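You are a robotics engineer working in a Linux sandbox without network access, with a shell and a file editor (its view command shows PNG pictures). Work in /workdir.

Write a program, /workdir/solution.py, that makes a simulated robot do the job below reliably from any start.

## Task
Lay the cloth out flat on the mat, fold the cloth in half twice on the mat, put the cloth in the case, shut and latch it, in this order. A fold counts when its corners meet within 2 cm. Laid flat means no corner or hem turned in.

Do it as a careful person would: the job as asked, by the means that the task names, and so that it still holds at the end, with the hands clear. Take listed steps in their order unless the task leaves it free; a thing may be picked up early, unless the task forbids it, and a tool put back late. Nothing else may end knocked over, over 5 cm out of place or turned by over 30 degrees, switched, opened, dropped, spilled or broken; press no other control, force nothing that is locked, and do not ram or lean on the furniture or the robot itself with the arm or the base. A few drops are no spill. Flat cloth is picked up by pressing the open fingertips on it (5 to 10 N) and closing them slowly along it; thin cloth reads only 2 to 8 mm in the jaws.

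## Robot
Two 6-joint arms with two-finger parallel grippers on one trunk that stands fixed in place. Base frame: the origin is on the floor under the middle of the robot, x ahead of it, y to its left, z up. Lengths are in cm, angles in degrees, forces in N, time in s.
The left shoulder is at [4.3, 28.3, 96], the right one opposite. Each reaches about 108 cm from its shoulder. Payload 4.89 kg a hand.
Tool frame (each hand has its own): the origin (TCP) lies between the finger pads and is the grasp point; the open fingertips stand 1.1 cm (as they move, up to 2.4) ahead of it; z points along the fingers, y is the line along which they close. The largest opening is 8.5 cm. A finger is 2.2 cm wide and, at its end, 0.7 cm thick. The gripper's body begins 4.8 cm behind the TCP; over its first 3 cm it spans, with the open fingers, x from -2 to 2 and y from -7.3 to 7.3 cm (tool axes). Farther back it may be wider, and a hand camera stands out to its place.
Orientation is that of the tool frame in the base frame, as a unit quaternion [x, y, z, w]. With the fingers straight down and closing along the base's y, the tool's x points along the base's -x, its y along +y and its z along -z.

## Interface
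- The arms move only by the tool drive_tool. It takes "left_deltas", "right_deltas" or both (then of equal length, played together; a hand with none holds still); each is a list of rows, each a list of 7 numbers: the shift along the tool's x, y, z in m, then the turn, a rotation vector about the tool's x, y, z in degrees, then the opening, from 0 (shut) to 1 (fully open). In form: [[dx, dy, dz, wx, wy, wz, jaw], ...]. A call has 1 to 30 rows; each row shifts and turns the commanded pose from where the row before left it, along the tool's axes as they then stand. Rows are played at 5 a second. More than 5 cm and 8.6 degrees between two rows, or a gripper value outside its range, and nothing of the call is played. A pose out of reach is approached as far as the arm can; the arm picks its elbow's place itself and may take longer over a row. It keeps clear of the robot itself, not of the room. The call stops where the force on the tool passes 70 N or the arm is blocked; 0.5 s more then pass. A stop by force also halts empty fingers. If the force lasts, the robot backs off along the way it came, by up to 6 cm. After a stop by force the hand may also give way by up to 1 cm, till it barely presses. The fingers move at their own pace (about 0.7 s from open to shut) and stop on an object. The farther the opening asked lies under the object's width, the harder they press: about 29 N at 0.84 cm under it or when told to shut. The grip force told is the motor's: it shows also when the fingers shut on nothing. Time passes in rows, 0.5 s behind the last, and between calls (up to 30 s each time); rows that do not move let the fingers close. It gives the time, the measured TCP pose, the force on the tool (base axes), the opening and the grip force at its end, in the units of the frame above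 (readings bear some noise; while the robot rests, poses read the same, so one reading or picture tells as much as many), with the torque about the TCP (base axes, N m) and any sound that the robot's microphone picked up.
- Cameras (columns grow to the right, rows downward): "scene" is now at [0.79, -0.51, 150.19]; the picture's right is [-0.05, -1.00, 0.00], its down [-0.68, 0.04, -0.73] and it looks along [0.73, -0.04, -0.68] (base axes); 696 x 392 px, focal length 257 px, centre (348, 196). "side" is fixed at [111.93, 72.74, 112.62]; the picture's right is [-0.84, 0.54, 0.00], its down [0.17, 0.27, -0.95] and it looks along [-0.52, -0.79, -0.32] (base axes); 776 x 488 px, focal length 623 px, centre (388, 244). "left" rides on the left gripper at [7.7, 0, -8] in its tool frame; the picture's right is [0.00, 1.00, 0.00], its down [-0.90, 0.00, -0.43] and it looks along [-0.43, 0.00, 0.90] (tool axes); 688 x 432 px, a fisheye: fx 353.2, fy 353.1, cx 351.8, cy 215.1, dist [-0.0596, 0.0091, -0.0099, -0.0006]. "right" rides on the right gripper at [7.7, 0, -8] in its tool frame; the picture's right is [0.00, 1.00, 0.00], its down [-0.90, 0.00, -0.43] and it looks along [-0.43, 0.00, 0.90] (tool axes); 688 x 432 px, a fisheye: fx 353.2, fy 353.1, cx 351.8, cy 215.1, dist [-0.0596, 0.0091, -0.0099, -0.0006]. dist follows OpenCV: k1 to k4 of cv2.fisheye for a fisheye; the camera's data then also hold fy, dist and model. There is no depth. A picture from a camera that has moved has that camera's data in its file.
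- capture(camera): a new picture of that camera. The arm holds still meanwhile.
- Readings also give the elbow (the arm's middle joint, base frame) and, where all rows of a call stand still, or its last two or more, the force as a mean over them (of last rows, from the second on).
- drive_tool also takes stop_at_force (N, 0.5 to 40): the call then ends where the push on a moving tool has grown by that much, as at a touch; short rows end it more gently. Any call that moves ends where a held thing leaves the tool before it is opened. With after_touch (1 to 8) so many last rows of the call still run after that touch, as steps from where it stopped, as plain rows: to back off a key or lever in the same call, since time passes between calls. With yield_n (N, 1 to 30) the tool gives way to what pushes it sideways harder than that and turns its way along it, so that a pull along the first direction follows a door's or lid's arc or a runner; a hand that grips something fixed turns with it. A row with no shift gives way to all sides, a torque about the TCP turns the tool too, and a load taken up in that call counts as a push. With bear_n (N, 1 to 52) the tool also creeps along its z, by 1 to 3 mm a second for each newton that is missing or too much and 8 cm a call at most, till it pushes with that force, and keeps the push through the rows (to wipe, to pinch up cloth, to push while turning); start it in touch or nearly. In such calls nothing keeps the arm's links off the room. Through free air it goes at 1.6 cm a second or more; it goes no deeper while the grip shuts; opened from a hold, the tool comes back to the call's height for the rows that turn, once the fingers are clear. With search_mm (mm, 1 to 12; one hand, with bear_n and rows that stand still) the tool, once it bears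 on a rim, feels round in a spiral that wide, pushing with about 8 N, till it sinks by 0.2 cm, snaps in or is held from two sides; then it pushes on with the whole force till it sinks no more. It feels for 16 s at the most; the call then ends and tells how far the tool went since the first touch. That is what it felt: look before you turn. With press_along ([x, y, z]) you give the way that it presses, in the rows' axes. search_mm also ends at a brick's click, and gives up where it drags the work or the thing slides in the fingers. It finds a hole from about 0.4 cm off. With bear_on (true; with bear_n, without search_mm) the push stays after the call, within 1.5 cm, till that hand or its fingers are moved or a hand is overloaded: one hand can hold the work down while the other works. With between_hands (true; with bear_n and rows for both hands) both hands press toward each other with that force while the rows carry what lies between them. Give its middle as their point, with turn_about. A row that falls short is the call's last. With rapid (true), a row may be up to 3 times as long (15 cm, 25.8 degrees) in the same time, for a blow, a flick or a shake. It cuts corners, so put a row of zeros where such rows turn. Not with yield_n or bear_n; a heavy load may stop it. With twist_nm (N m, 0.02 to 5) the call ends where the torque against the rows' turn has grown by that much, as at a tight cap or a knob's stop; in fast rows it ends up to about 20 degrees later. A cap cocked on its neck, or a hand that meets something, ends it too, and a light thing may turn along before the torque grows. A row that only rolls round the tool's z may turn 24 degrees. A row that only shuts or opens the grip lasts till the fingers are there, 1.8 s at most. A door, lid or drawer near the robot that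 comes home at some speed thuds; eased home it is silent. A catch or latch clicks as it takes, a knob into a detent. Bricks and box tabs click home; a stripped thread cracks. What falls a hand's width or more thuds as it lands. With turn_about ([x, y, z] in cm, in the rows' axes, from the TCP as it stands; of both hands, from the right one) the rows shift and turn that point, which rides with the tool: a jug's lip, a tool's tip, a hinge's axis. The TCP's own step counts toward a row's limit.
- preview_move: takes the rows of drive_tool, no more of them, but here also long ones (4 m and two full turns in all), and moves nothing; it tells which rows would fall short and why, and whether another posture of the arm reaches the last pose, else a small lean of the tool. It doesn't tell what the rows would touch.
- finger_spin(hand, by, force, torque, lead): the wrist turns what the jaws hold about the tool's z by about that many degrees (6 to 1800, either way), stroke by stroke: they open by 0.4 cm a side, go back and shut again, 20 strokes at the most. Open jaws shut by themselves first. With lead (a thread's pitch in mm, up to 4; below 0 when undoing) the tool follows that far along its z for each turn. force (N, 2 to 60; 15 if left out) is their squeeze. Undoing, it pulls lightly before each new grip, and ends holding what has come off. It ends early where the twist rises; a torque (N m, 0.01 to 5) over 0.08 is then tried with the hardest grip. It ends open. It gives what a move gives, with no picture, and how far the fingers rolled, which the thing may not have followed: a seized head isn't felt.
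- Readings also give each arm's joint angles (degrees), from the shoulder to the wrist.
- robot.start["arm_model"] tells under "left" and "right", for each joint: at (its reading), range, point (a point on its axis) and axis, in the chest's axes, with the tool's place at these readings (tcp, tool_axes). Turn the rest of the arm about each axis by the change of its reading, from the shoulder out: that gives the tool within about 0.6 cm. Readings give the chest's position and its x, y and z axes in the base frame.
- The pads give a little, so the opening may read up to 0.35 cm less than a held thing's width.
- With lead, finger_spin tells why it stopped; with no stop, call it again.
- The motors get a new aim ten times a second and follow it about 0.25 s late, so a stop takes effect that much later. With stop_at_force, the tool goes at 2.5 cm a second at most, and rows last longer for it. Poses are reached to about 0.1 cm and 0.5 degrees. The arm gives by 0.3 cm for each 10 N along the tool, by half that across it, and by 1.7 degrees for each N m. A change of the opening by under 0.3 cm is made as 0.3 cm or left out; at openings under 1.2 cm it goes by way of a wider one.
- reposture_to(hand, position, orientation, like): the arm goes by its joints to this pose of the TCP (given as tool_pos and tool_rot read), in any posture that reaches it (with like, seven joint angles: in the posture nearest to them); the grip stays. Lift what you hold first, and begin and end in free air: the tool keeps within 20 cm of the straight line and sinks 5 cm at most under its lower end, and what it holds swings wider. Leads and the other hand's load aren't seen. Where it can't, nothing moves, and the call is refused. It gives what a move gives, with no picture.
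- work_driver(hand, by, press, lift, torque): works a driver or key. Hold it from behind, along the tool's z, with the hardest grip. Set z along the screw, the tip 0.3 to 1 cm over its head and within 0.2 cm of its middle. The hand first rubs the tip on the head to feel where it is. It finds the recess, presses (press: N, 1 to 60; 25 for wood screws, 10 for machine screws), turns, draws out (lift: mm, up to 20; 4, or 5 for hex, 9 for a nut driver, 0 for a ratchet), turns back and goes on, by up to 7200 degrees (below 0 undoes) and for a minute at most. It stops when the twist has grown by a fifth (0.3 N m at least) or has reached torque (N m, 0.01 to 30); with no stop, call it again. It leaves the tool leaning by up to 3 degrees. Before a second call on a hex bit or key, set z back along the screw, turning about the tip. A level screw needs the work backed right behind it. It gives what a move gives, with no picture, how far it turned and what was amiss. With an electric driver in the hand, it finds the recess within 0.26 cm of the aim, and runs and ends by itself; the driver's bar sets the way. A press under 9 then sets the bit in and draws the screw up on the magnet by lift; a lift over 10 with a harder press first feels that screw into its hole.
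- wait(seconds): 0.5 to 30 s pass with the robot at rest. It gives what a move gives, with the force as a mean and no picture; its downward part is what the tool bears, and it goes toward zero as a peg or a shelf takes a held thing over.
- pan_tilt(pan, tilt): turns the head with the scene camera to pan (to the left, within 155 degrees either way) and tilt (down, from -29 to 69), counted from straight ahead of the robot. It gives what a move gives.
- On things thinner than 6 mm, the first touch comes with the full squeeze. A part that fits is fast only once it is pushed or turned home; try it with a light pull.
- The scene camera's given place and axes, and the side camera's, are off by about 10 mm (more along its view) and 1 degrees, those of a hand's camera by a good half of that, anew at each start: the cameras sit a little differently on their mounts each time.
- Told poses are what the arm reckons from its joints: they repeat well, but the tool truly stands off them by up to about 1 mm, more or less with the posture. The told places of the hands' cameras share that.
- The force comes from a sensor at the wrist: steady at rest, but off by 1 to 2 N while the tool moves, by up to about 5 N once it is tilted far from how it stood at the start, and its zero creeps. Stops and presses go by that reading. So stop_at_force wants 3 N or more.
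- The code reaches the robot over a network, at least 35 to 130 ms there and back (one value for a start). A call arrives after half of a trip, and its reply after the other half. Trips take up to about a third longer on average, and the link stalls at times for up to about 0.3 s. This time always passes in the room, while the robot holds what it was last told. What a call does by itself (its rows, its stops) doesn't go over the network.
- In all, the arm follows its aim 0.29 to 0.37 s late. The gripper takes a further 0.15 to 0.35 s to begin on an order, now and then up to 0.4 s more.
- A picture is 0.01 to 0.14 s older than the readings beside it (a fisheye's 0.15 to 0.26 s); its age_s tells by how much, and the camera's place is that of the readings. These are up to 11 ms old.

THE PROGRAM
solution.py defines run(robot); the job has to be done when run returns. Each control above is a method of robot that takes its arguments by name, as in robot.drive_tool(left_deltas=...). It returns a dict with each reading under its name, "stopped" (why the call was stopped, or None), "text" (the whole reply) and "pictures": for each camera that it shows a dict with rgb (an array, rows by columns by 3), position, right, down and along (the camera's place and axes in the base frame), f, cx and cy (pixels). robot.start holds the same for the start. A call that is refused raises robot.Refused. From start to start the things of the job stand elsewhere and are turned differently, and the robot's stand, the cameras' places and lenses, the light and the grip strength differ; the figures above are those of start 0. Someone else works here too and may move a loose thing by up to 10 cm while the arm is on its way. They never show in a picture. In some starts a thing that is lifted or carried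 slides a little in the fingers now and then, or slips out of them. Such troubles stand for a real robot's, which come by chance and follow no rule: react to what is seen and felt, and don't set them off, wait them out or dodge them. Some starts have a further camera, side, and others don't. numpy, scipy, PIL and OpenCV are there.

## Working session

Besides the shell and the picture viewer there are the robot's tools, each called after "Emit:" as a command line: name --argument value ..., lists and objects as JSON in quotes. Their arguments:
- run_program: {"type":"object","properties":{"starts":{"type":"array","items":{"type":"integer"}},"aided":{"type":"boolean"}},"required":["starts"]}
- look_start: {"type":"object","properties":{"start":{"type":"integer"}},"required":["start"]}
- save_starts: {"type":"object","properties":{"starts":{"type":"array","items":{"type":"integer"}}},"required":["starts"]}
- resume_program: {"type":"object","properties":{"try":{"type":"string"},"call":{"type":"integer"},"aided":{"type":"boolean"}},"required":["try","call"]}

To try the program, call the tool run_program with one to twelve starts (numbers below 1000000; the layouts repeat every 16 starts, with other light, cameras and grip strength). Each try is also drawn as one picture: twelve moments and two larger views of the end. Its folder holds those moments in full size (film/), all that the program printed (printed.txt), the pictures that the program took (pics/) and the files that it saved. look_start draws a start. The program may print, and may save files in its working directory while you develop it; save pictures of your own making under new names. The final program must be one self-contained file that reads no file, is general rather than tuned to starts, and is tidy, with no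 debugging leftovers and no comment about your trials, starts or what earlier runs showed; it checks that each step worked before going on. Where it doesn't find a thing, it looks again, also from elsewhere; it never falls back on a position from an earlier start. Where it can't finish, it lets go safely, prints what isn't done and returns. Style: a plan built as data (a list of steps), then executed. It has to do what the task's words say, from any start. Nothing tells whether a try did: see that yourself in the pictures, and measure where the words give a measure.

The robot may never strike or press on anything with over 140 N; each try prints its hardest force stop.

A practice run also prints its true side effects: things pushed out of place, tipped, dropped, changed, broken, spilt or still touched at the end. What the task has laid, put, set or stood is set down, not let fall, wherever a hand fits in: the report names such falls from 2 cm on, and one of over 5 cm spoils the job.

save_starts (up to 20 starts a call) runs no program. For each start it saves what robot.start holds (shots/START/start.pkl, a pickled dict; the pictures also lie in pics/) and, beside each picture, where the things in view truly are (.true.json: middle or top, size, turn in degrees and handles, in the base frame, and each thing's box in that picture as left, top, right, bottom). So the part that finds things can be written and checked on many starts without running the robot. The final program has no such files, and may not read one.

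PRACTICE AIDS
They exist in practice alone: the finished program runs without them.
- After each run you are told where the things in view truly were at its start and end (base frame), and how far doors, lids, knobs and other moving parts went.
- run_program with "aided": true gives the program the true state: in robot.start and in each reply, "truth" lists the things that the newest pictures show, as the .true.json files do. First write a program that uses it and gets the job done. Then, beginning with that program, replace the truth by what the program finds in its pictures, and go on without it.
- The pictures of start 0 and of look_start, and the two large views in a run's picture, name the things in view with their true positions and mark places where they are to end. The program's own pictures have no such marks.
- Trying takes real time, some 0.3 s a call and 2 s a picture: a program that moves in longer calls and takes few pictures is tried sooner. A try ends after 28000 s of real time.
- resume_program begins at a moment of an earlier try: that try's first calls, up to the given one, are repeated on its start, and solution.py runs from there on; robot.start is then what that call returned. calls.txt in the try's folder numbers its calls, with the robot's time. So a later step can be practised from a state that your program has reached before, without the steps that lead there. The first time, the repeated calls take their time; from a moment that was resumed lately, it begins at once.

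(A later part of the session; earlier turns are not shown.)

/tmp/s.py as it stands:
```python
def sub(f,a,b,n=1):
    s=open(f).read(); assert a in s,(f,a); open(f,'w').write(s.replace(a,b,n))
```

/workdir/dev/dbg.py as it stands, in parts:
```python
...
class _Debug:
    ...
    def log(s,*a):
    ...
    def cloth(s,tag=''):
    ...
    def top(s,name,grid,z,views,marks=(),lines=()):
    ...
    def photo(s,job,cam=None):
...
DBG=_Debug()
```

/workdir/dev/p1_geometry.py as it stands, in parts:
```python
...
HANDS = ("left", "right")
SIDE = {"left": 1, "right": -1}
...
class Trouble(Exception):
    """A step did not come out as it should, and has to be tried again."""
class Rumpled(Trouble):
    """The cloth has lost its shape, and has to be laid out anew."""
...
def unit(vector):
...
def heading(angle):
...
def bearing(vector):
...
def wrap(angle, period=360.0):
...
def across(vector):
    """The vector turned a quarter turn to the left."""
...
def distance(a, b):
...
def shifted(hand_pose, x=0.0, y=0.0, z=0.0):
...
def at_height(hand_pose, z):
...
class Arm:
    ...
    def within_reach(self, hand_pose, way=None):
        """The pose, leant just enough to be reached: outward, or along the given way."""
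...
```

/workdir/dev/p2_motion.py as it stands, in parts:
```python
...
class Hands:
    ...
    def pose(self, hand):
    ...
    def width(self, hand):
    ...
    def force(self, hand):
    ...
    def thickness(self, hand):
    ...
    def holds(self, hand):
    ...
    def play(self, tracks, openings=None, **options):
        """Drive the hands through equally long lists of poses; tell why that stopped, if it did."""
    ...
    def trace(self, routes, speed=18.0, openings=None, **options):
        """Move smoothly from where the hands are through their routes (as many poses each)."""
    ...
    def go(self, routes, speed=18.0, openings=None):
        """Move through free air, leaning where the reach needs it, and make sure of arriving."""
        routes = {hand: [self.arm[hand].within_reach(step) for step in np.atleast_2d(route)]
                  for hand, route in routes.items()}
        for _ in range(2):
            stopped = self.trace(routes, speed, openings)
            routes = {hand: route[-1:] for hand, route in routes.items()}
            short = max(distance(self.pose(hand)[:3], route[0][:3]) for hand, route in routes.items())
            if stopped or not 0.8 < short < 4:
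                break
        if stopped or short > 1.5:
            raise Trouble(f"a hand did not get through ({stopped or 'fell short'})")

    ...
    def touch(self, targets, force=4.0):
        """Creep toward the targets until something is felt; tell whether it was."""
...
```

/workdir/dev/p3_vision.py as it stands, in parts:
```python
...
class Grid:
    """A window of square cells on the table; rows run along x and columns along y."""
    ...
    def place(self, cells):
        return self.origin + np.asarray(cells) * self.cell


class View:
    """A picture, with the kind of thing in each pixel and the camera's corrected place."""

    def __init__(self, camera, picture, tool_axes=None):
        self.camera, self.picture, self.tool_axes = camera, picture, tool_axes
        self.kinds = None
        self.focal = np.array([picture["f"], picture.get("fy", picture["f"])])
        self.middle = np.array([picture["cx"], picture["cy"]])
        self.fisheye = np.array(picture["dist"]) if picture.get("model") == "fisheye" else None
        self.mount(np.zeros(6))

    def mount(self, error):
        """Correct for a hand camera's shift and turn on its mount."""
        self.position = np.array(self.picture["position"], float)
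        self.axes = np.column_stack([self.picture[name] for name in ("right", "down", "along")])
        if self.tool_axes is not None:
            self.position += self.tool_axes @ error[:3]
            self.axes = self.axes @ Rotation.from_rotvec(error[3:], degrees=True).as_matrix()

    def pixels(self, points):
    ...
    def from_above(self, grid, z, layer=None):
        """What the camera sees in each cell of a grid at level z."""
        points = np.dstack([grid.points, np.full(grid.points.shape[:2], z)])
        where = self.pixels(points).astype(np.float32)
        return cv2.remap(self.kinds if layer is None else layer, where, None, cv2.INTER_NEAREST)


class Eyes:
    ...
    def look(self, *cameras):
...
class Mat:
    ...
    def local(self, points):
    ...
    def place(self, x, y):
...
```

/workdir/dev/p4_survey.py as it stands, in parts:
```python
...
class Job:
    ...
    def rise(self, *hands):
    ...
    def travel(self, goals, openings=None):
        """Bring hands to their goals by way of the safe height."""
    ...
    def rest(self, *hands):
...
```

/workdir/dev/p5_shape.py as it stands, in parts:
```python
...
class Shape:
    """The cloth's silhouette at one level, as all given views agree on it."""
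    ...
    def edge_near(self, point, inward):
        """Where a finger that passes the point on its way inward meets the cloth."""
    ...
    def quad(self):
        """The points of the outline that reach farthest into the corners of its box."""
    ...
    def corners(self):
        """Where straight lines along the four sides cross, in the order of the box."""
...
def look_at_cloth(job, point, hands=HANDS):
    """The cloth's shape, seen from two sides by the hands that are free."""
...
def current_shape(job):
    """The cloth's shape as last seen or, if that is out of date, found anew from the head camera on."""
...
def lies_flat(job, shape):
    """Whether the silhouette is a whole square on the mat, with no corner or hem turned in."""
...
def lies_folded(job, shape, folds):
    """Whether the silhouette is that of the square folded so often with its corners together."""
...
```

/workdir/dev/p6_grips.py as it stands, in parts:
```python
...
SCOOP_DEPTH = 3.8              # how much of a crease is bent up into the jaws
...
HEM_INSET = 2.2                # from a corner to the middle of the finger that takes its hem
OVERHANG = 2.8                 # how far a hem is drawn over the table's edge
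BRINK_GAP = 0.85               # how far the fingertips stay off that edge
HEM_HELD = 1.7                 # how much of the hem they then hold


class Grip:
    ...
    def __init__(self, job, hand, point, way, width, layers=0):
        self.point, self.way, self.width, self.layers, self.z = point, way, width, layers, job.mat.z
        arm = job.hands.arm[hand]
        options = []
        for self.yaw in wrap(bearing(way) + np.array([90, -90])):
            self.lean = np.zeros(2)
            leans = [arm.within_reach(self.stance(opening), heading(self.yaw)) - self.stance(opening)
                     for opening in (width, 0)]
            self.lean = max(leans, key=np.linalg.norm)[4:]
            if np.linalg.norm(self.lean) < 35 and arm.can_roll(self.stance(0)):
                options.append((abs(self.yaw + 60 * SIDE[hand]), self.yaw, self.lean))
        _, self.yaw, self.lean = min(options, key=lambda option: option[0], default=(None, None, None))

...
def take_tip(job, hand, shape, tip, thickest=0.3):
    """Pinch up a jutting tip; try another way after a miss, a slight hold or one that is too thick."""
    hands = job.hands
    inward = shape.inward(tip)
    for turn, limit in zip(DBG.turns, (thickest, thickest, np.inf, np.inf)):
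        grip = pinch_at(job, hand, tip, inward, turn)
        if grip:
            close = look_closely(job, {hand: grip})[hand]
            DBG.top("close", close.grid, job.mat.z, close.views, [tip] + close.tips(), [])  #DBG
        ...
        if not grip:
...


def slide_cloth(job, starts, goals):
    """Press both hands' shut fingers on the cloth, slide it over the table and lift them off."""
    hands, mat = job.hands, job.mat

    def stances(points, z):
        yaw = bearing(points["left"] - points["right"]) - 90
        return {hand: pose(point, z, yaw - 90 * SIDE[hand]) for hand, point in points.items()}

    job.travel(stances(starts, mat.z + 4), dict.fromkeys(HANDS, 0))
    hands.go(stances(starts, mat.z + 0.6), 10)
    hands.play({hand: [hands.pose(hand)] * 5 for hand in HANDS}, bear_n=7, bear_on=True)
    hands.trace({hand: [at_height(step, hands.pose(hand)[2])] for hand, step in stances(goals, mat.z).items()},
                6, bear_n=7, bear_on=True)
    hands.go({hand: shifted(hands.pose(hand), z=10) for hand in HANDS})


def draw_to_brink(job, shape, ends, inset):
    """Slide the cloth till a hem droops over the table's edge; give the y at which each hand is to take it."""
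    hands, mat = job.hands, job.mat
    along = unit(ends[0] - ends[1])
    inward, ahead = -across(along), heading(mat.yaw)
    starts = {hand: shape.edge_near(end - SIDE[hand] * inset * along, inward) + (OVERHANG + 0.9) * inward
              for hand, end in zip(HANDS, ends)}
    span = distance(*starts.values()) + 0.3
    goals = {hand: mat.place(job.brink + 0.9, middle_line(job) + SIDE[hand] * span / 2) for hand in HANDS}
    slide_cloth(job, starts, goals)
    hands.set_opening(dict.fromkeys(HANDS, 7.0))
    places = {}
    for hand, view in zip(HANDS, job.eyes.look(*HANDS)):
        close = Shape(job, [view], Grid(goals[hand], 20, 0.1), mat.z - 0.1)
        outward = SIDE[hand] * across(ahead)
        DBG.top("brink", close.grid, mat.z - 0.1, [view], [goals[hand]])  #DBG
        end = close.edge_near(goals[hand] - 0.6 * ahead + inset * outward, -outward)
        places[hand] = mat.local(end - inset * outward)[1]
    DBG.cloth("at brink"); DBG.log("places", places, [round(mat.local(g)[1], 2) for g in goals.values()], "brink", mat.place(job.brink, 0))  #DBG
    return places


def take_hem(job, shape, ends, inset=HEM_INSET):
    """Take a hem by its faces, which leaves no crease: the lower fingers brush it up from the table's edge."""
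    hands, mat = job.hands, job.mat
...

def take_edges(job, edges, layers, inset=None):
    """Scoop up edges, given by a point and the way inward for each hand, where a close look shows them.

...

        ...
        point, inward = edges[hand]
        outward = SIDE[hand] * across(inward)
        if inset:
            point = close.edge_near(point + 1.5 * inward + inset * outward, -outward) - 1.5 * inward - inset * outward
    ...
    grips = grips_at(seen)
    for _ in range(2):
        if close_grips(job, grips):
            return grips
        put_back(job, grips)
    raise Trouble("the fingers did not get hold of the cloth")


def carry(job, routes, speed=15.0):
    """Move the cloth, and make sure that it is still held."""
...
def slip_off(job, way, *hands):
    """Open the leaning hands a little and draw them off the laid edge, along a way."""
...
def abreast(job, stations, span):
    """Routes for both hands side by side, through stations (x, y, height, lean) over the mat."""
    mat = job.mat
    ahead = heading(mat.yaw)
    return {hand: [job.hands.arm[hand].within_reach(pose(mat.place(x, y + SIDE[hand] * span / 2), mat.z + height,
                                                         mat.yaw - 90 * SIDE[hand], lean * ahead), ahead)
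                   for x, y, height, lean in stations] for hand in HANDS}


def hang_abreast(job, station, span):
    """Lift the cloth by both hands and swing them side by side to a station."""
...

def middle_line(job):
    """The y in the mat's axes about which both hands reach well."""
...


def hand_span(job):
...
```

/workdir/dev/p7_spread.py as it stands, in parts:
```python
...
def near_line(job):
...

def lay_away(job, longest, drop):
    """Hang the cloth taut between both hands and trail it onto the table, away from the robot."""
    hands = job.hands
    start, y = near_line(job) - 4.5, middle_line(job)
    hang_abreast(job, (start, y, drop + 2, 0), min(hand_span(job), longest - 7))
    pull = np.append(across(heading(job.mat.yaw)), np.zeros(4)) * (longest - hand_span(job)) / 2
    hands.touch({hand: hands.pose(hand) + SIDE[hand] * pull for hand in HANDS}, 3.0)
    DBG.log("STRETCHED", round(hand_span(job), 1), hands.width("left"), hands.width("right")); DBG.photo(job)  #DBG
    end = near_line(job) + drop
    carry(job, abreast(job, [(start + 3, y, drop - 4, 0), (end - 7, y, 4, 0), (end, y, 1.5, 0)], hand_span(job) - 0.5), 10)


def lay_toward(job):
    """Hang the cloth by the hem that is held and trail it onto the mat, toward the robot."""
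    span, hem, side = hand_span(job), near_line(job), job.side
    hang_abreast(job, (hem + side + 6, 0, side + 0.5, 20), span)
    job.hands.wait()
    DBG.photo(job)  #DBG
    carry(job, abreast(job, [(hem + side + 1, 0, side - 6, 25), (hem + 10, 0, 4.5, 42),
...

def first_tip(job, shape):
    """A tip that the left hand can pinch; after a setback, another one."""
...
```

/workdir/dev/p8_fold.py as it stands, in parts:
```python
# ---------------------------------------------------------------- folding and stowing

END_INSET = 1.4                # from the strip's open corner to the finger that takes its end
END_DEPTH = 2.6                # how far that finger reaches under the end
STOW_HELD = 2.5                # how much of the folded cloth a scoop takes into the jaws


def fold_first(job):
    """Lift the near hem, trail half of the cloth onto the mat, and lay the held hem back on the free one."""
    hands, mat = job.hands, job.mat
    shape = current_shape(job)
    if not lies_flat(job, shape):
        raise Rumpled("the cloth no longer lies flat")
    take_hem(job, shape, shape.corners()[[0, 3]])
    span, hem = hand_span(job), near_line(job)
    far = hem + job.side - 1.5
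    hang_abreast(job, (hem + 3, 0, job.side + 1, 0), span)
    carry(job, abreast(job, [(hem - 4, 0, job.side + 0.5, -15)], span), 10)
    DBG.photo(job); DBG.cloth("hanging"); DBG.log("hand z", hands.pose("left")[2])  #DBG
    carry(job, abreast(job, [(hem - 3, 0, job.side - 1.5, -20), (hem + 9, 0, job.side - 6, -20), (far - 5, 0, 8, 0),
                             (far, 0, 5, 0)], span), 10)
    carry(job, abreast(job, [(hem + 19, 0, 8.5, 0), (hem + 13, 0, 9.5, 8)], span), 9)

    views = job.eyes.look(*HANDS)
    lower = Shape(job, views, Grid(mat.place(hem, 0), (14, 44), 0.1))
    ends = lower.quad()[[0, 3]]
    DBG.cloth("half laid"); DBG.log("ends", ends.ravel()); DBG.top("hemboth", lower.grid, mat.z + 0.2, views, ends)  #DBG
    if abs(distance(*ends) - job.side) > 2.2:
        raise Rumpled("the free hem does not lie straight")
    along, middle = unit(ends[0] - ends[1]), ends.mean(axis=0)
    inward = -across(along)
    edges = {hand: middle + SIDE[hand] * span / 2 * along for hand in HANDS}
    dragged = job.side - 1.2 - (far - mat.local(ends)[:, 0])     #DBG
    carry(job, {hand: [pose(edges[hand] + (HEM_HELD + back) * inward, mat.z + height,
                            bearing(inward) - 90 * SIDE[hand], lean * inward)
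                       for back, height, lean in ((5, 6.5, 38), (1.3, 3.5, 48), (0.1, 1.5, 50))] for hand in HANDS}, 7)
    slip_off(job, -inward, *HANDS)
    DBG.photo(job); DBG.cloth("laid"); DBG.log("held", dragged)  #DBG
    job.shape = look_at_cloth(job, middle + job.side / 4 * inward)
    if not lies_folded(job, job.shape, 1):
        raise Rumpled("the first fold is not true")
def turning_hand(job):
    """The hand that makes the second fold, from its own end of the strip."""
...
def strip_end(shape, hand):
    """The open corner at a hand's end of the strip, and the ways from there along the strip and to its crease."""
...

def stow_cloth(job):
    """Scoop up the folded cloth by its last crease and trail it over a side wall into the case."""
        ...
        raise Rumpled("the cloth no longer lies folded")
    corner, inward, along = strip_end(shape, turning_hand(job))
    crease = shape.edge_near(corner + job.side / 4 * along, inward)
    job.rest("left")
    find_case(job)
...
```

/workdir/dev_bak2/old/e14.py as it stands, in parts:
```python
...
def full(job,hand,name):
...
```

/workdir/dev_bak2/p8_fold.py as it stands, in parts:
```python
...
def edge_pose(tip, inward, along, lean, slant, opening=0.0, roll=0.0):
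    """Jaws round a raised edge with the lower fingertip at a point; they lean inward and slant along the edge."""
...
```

View /tmp/m.png

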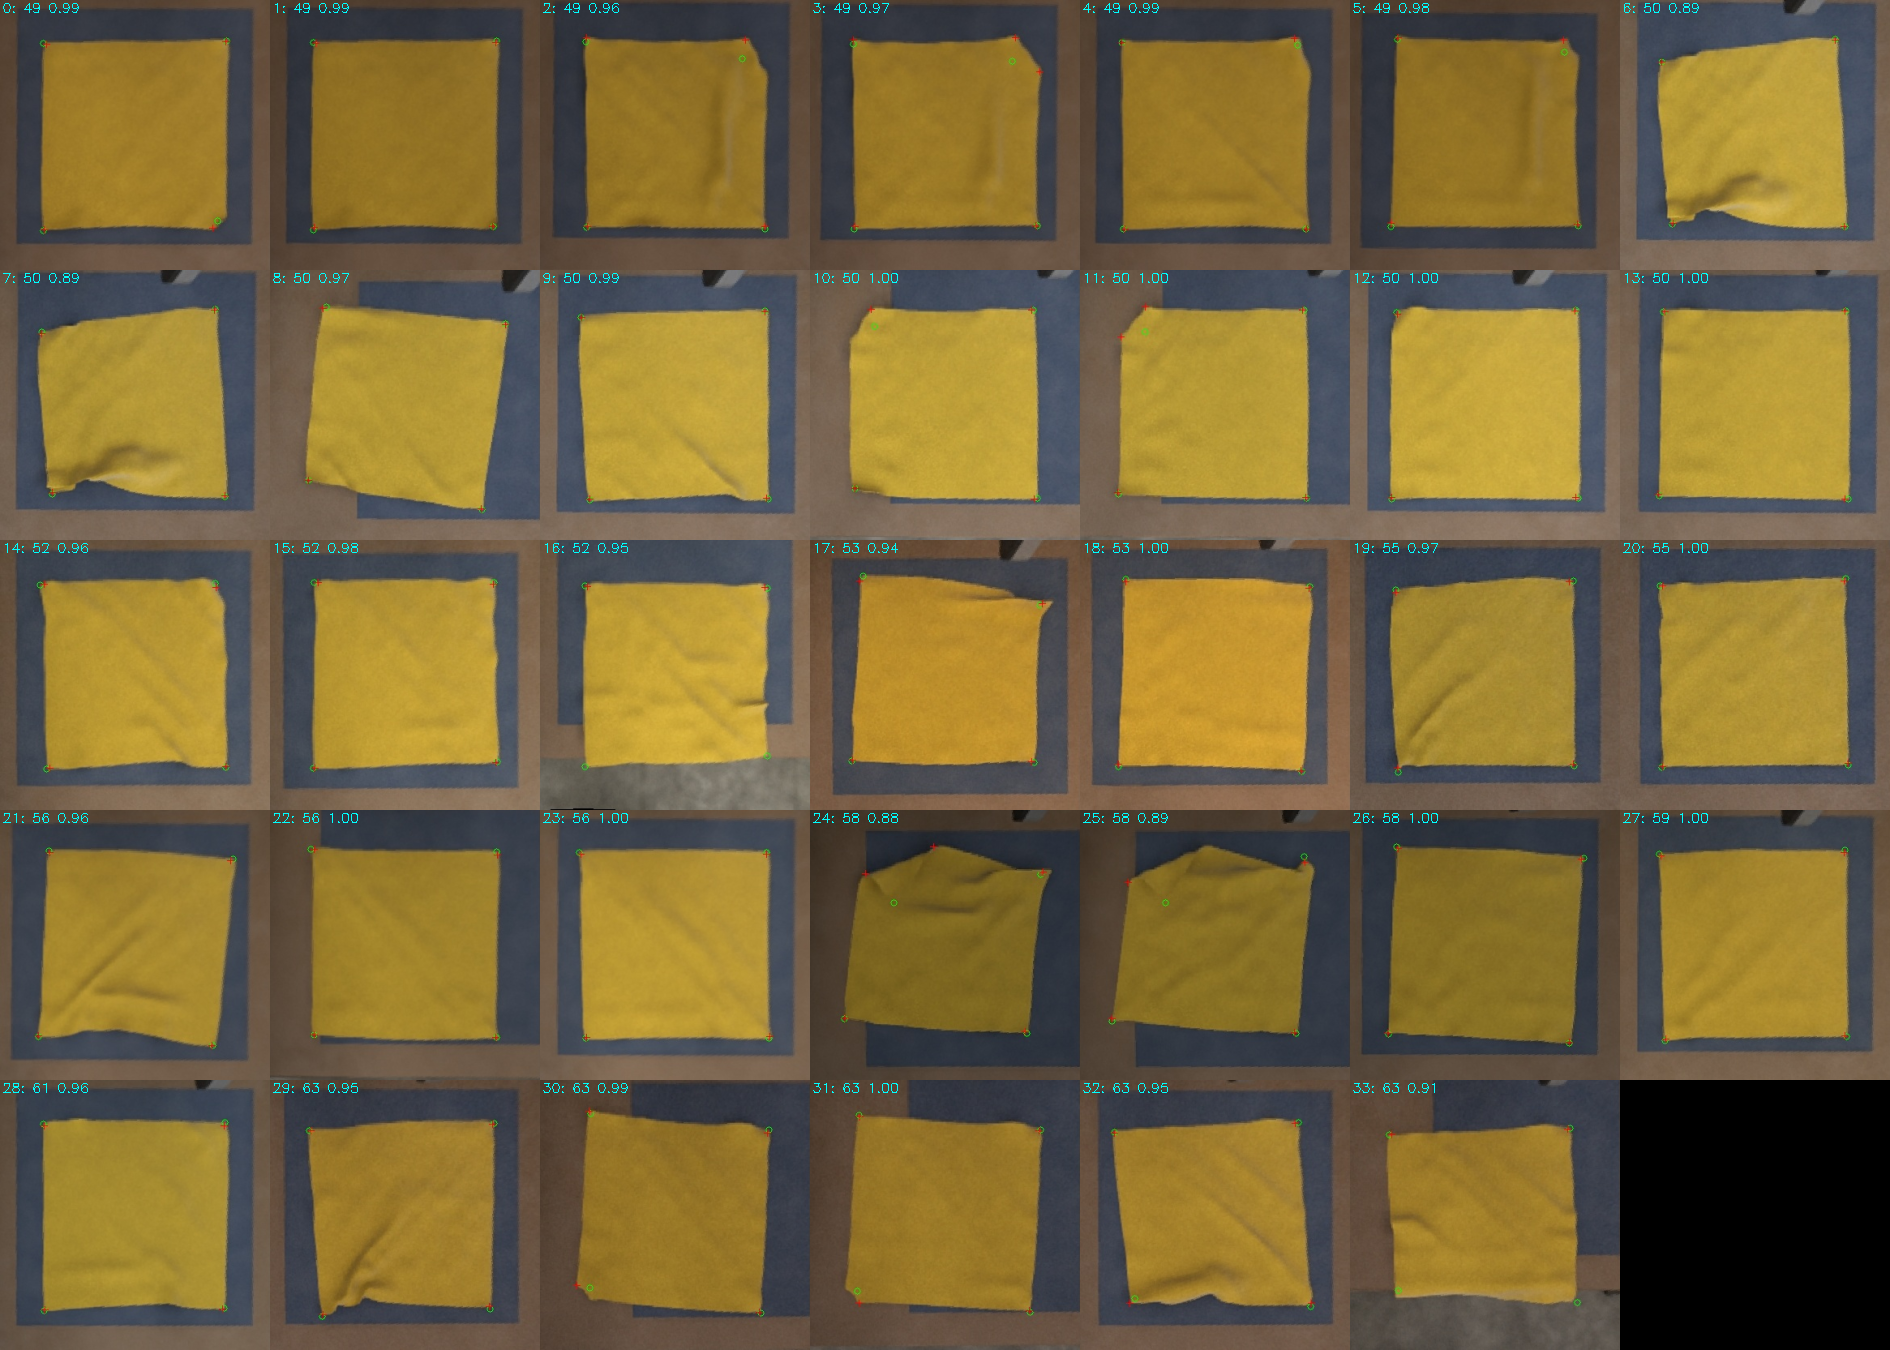

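```bash
cd /workdir; cp -r dev dev_bak3; cd dev; cat > /tmp/ed2.py <<'E'
exec(open('/tmp/s.py').read())
# motion
sub('p2_motion.py','''        for _ in range(2):
            stopped = self.trace(routes, speed, openings)
            routes =''','''        for _ in range(2):
            stopped = self.trace(routes, speed, openings)
            if stopped and "left the tool" in stopped and all(self.opening[hand] for hand in routes):
                continue
            routes =''')
sub('p2_motion.py','''            short = max(distance(self.pose(hand)[:3], route[0][:3]) for hand, route in routes.items())
''','''            short = max(distance(self.pose(hand)[:3], route[0][:3]) for hand, route in routes.items())
''')
# draped grid
sub('p3_vision.py','''        return self.origin + np.asarray(cells) * self.cell

''','''        return self.origin + np.asarray(cells) * self.cell

    def at_level(self, z):
        return np.dstack([self.points, np.full(self.points.shape[:2], z)])


class DrapedGrid(Grid):
    """A grid that droops over the table's near edge as the cloth does."""

    RADIUS = 1.6

    def __init__(self, job, centre, size, cell):
        super().__init__(centre, size, cell)
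        over = np.maximum(job.brink - job.mat.local(self.points)[..., 0], 0)
        bend = np.minimum(over / self.RADIUS, np.pi / 2)
        back, down = over - self.RADIUS * np.sin(bend), over + self.RADIUS * (1 - np.cos(bend) - bend)
        self.droop = np.dstack([back[..., None] * heading(job.mat.yaw), -down])

    def at_level(self, z):
        return super().at_level(z) + self.droop

''')
sub('p3_vision.py','''        points = np.dstack([grid.points, np.full(grid.points.shape[:2], z)])
        where = self.pixels(points).astype(np.float32)''','''        where = self.pixels(grid.at_level(z)).astype(np.float32)''')
sub('p6_grips.py','options.append((abs(self.yaw + 60 * SIDE[hand]), self.yaw, self.lean))','options.append((abs(self.yaw + (60 if layers else 60 * SIDE[hand])), self.yaw, self.lean))')
sub('p6_grips.py','zip(DBG.turns,','zip((45, 0, -45, 45),')
s=open('p6_grips.py').read()
a=s.index('def slide_cloth('); b=s.index('def take_edges(')
new='''def slide_cloth(job, starts, goals):
    """Press both hands' shut fingers on the cloth, slide it over the table and lift them off."""
    hands, mat = job.hands, job.mat

    def stances(points, height):
        line = points["left"] - points["right"]
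        return {hand: hem_pose(job, hand, point, height, 0, np.linalg.norm(line) + 4, -across(unit(line)))
                for hand, point in points.items()}

    job.travel(stances(starts, 4), dict.fromkeys(HANDS, 0))
    hands.go(stances(starts, 0.4), 10)
    hands.play({hand: [hands.pose(hand)] * 9 for hand in HANDS}, bear_n=7, bear_on=True)
    hands.trace({hand: [at_height(step, hands.pose(hand)[2])] for hand, step in stances(goals, 0).items()},
                6, bear_n=7, bear_on=True)
    hands.go({hand: shifted(hands.pose(hand), z=5) for hand in HANDS})


def hem_pose(job, hand, point, height, lean, span, inward=None, opening=0.0):
    """One of two hands on a hem; the closer they are, the more they slant apart."""
    inward = heading(job.mat.yaw) if inward is None else inward
    return edge_pose(np.append(point, job.mat.z + height), inward, -SIDE[hand] * across(inward), lean,
                     np.interp(span, (9, 21), (16, 0)), opening)


def at_brink(job, places, *stations):
    """Routes of both hands before the table's edge, through stations (gap, height, opening)."""
    return {hand: [hem_pose(job, hand, job.mat.place(job.brink - gap, y), height, 65, places["left"] - places["right"],
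                            opening=opening) for gap, height, opening in stations] for hand, y in places.items()}


def view_overhang(job, places, inset):
    """Look at a hem that droops over the table's edge; give the y and the overhang so far in from each end."""
    mat, ahead = job.mat, heading(job.mat.yaw)
    job.hands.go({hand: [at_height(job.hands.pose(hand), mat.z + 6), *route]
                  for hand, route in at_brink(job, places, (7, 2, 5)).items()}, 14, dict.fromkeys(HANDS, 5.0))
    seen, overhangs = {}, {}
    for hand, view in zip(HANDS, job.eyes.look(*HANDS)):
        point, outward = mat.place(job.brink, places[hand]), SIDE[hand] * across(ahead)
        close = Shape(job, [view], DrapedGrid(job, point, 16, 0.1), mat.z - 0.1)
        DBG.top("brink", close.grid, mat.z - 0.1, [view], [point])  #DBG
        hem = close.edge_near(point - 2 * ahead, ahead)
        end = close.edge_near(hem + 1.3 * ahead + inset * outward, -outward)
        x, seen[hand] = mat.local(close.edge_near(end - inset * outward - 1.3 * ahead, ahead))
        overhangs[hand] = job.brink - x
    DBG.cloth("at brink"); DBG.log("places", *[np.round(list(d.values()), 2) for d in (places, seen, overhangs)], "brink", mat.place(job.brink, 0))  #DBG
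    return seen, overhangs


def grip_overhang(job, places):
    """Brush the drooping hem up with the lower fingers and take it by its faces, which leaves no crease."""
    hands = job.hands
    hands.go(at_brink(job, places, (4, -3.6, 5), (0.6, -3.6, 5)), 12)
    DBG.cloth("under"); DBG.log("force", hands.force("left"), hands.force("right"))  #DBG
    hands.go(at_brink(job, places, (0.6, -2.2, 5), (1.7, -0.6, 5), (BRINK_GAP, -0.2, 5)), 4)
    DBG.photo(job, "left"); DBG.cloth("brushed")  #DBG
    openings = 5.0 * np.maximum(np.linspace(1, -0.3, 7), 0)
    hands.play(at_brink(job, places, *[(BRINK_GAP, 0.1, opening) for opening in openings[:-1]]),
               dict.fromkeys(HANDS, openings[1:]))
    hands.go(at_brink(job, places, (0, 2.5, 0)), 8)
    DBG.log("FACE", [round(hands.thickness(h), 2) for h in HANDS], [hands.pose(h)[:3] for h in HANDS]); DBG.cloth("face")  #DBG
    if not all(map(hands.holds, HANDS)):
        hands.go(at_brink(job, places, (-4, 1.5, 0)), 8)
        slip_off(job, -heading(job.mat.yaw), *HANDS)
        raise Trouble("the fingers did not get hold of the hem")


def take_hem(job, shape, ends, inset=HEM_INSET):
    """Slide the cloth till a hem droops over the table's edge, and take it; give how much each hand holds."""
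    mat, along = job.mat, unit(ends[0] - ends[1])
    inward = -across(along)
    starts = {hand: shape.edge_near(end - SIDE[hand] * inset * along, inward) + (OVERHANG + 0.9) * inward
              for hand, end in zip(HANDS, ends)}
    places = {hand: middle_line(job) + SIDE[hand] * (distance(*starts.values()) + 0.3) / 2 for hand in HANDS}
    for _ in range(3):
        slide_cloth(job, starts, {hand: mat.place(job.brink + 0.9, y) for hand, y in places.items()})
        places, overhangs = view_overhang(job, places, inset)
        if min(overhangs.values()) > OVERHANG - 1.0:
            break
        starts = {hand: mat.place(job.brink + 0.9 + max(OVERHANG - overhangs[hand], 0), y) for hand, y in places.items()}
    grip_overhang(job, places)
    return {hand: overhang - UNHELD for hand, overhang in overhangs.items()}


'''
open('p6_grips.py','w').write(s[:a]+new+s[b:])
sub('p6_grips.py','''OVERHANG = 2.8  ''','''OVERHANG = 3.1  ''')
sub('p6_grips.py','''HEM_HELD = 1.7                 # how much of the hem they then hold
''','''UNHELD = 1.0                   # how much of the overhang stays outside the jaws
''')
sub('p6_grips.py','''        outward = SIDE[hand] * across(inward)
        if inset:''','''        outward = -SIDE[hand] * across(inward)
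        if inset:''')
sub('p6_grips.py','''    mat = job.mat
    ahead = heading(mat.yaw)
    return {hand: [job.hands.arm[hand].within_reach(pose(mat.place(x, y + SIDE[hand] * span / 2), mat.z + height,
                                                         mat.yaw - 90 * SIDE[hand], lean * ahead), ahead)
                   for x, y, height, lean in stations] for hand in HANDS}
''','''    return {hand: [job.hands.arm[hand].within_reach(
        hem_pose(job, hand, job.mat.place(x, y + SIDE[hand] * span / 2), height, lean, span), heading(job.mat.yaw))
        for x, y, height, lean in stations] for hand in HANDS}
''')
sub('p6_grips.py','''def middle_line(job):''','''def pull_taut(job, longest):
    """Move the hands apart till the cloth between them is taut; give their span."""
    hands = job.hands
    pull = np.append(across(heading(job.mat.yaw)), np.zeros(4)) * (longest - hand_span(job)) / 2
    hands.touch({hand: hands.pose(hand) + SIDE[hand] * pull for hand in HANDS}, 3.0)
    DBG.log("STRETCHED", round(hand_span(job), 1), hands.width("left"), hands.width("right")); DBG.photo(job)  #DBG
    return hand_span(job) - 0.4


def middle_line(job):''')
s=open('p7_spread.py').read()
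a=s.index('def lay_away('); b=s.index('def first_tip(')
new='''def lay_away(job, longest, drop):
    """Hang the cloth taut between both hands and trail it onto the table, away from the robot."""
    start, end, y = near_line(job) - 4.5, near_line(job) + drop, middle_line(job)
    hang_abreast(job, (start, y, drop + 2, 0), min(hand_span(job), longest - 6))
    span = pull_taut(job, longest)
    carry(job, abreast(job, [(start + 3, y, drop - 4, 0), (end - 7, y, 4, 0), (end, y, 1.5, 0)], span), 10)


def lay_toward(job):
    """Hang the cloth by the hem that is held and trail it onto the mat, toward the robot."""
    hem, side = near_line(job), job.side
    hang_abreast(job, (hem + side + 6, 0, side + 0.5, 20), hand_span(job))
    span = pull_taut(job, max(side - 2 * HEM_INSET, hand_span(job)) + 0.5)
    carry(job, abreast(job, [(hem + side + 1, 0, side - 6, 25), (hem + 10, 0, 4.5, 42), (hem + 2, 0, 1.3, 48)], span), 9)
    slip_off(job, -heading(job.mat.yaw), *HANDS)


'''
open('p7_spread.py','w').write(s[:a]+new+s[b:])

s=open('p8_fold.py').read()
b=s.index('def stow_cloth(')
new='''# ---------------------------------------------------------------- folding and stowing

CREASE_INSET = 3.6             # from the strip's end to the finger that scoops its crease
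END_INSET = 1.9                # from the strip's side to the finger that takes its end
STOW_HELD = 2.5                # how much of the folded cloth a scoop takes into the jaws


def fold_over(job, held, width):
    """Hang the cloth by the edge that is held, trail half of it onto the mat, and lay that edge on the free one."""
    mat, span, hem = job.mat, hand_span(job), near_line(job)
    far = hem + job.side - 1.5
    hang_abreast(job, (hem + 3, 0, job.side + 1, 0), span)
    carry(job, abreast(job, [(hem - 4, 0, job.side + 0.5, -15)], span), 10)
    DBG.photo(job); DBG.cloth("hanging"); DBG.log("hand z", job.hands.pose("left")[2])  #DBG
    carry(job, abreast(job, [(hem - 3, 0, job.side - 1.5, -20), (hem + 9, 0, job.side - 6, -20), (far - 5, 0, 8, 0),
                             (far, 0, 5, 0)], span), 10)
    carry(job, abreast(job, [(hem + 19, 0, 8.5, 0), (hem + 13, 0, 9.5, 8)], span), 9)

    views = job.eyes.look(*HANDS)
    lower = Shape(job, views, Grid(mat.place(hem, 0), (14, 44), 0.1))
    ends = lower.quad()[[0, 3]]
    DBG.cloth("half laid"); DBG.log("ends", ends.ravel(), [job.hands.pose(h)[:3] for h in HANDS]); DBG.top("hemboth", lower.grid, mat.z + 0.2, views, ends)  #DBG
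    if abs(distance(*ends) - width) > 2.2:
        raise Rumpled("the free edge does not lie straight")
    along, middle = unit(ends[0] - ends[1]), ends.mean(axis=0)
    inward = -across(along)
    dragged = job.side - 1.2 - (far - mat.local(ends)[:, 0])     #DBG
    carry(job, {hand: [hem_pose(job, hand, middle + SIDE[hand] * span / 2 * along + (held[hand] + back) * inward,
                                height, lean, span, inward)
                       for back, height, lean in ((5, 6.5, 38), (1.1, 3.5, 48), (-0.1, 1.5, 50))] for hand in HANDS}, 7)
    DBG.cloth("over"); DBG.log("hands", [job.hands.pose(h)[:3] for h in HANDS])  #DBG
    slip_off(job, -inward, *HANDS)
    DBG.photo(job); DBG.cloth("laid"); DBG.log("held", np.round(list(held.values()), 2), dragged)  #DBG
    job.shape = look_at_cloth(job, middle + job.side / 4 * inward)


def fold_first(job):
    """Fold the near hem onto the far one."""
    shape = current_shape(job)
    if not lies_flat(job, shape):
        raise Rumpled("the cloth no longer lies flat")
    fold_over(job, take_hem(job, shape, shape.corners()[[0, 3]]), job.side)
    if not lies_folded(job, job.shape, 1):
        raise Rumpled("the first fold is not true")


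def turn_strip(job, shape):
    """Carry the strip by its crease through a quarter turn, and lay it with its left end over the table's edge."""
    hands, mat = job.hands, job.mat
    ends = shape.corners()[1:3]
    along = unit(ends[0] - ends[1])
    inward = across(along)
    grips = take_edges(job, {hand: (shape.edge_near(end - SIDE[hand] * CREASE_INSET * along, inward), inward)
                             for hand, end in zip(HANDS, ends)}, 2, CREASE_INSET)
    DBG.cloth("scooped")  #DBG
    points = [grip.point for grip in grips.values()]
    span, first, facing = distance(*points), np.mean(points, axis=0), bearing(across(points[0] - points[1]))
    last = mat.place(job.brink - OVERHANG + CREASE_INSET + span / 2, middle_line(job) + job.side / 4 - SCOOP_DEPTH)
    turn, tail, drop = wrap(mat.yaw - 90 - facing), heading(mat.yaw - 90), job.side / 2 - STOW_HELD

    def route(*stations):
        return {hand: [pose(middle + SIDE[hand] * span / 2 * heading(facing - 90 + share * turn), mat.z + height,
                            grip.yaw + share * turn) for middle, height, share in stations]
                for hand, grip in grips.items()}

    lifted, hanging = first + 3 * inward, last + (drop + 2) * tail
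    carry(job, route((first + inward, 4, 0), (lifted, drop + 2, 0)), 10)
    carry(job, route(*[(lifted + share * (hanging - lifted), drop + 2, share) for share in np.linspace(0, 1, 7)[1:]]), 10)
    DBG.cloth("turned"); DBG.photo(job)  #DBG
    carry(job, route((hanging - 1.5 * tail, drop - 2.5, 1), (last + 4 * tail, 3, 1), (last, 0.8, 1)), 8)
    DBG.cloth("down")  #DBG
    hands.go(route((last - 1.5 * tail, 1.0, 1)), 3, dict.fromkeys(HANDS, 3.0))
    hands.go(route((last - 4 * tail, 1.6, 1), (last - 4.5 * tail, 8, 1)), 6)
    DBG.cloth("released"); DBG.photo(job)  #DBG
    job.rise(*HANDS)


def fold_second(job):
    """Turn the strip end on, and fold its near end onto the far one."""
    shape = current_shape(job)
    if not lies_folded(job, shape, 1):
        raise Rumpled("the cloth no longer lies folded")
    turn_strip(job, shape)
    places = {hand: middle_line(job) + SIDE[hand] * (job.side / 4 - END_INSET) for hand in HANDS}
    job.rest("right")
    job.travel({hand: at_height(route[0], job.mat.z + 12) for hand, route in at_brink(job, places, (7, 2, 5)).items()})
    places, overhangs = view_overhang(job, places, END_INSET)
    grip_overhang(job, places)
    fold_over(job, {hand: overhang - UNHELD for hand, overhang in overhangs.items()}, job.side / 2)
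    if not lies_folded(job, job.shape, 2):
        raise Rumpled("the second fold is not true")


'''
open('p8_fold.py','w').write(new+s[b:])
sub('p8_fold.py','''    corner, inward, along = strip_end(shape, turning_hand(job))
    crease = shape.edge_near(corner + job.side / 4 * along, inward)
''','''    ends = shape.corners()[1:3]
    inward = across(unit(ends[0] - ends[1]))
    crease = shape.edge_near(ends.mean(axis=0), inward)
''')
E
python3 /tmp/ed2.py; grep -n "def go" -A18 p2_motion.py; ls ../runs/079_start53/state*
```

```text
76:    def go(self, routes, speed=18.0, openings=None):
77-        """Move through free air, leaning where the reach needs it, and make sure of arriving."""
78-        routes = {hand: [self.arm[hand].within_reach(step) for step in np.atleast_2d(route)]
79-                  for hand, route in routes.items()}
80-        for _ in range(2):
81-            stopped = self.trace(routes, speed, openings)
82-            if stopped and "left the tool" in stopped and all(self.opening[hand] for hand in routes):
83-                continue
84-            routes = {hand: route[-1:] for hand, route in routes.items()}
85-            short = max(distance(self.pose(hand)[:3], route[0][:3]) for hand, route in routes.items())
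86-            if stopped or not 0.8 < short < 4:
87-                break
88-        if stopped or short > 1.5:
89-            raise Trouble(f"a hand did not get through ({stopped or 'fell short'})")
90-
91-    def set_opening(self, openings):
92-        self.play({hand: [self.pose(hand)] for hand in openings}, openings)
93-
94-    def touch(self, targets, force=4.0):
../runs/079_start53/state_0_0.pkl
../runs/079_start53/state_1_36.pkl
../runs/079_start53/state_2_40.pkl
../runs/079_start53/state_3_67.pkl
../runs/079_start53/state_4_158.pkl
../runs/079_start53/state_5_191.pkl
../runs/079_start53/state_6_228.pkl
```

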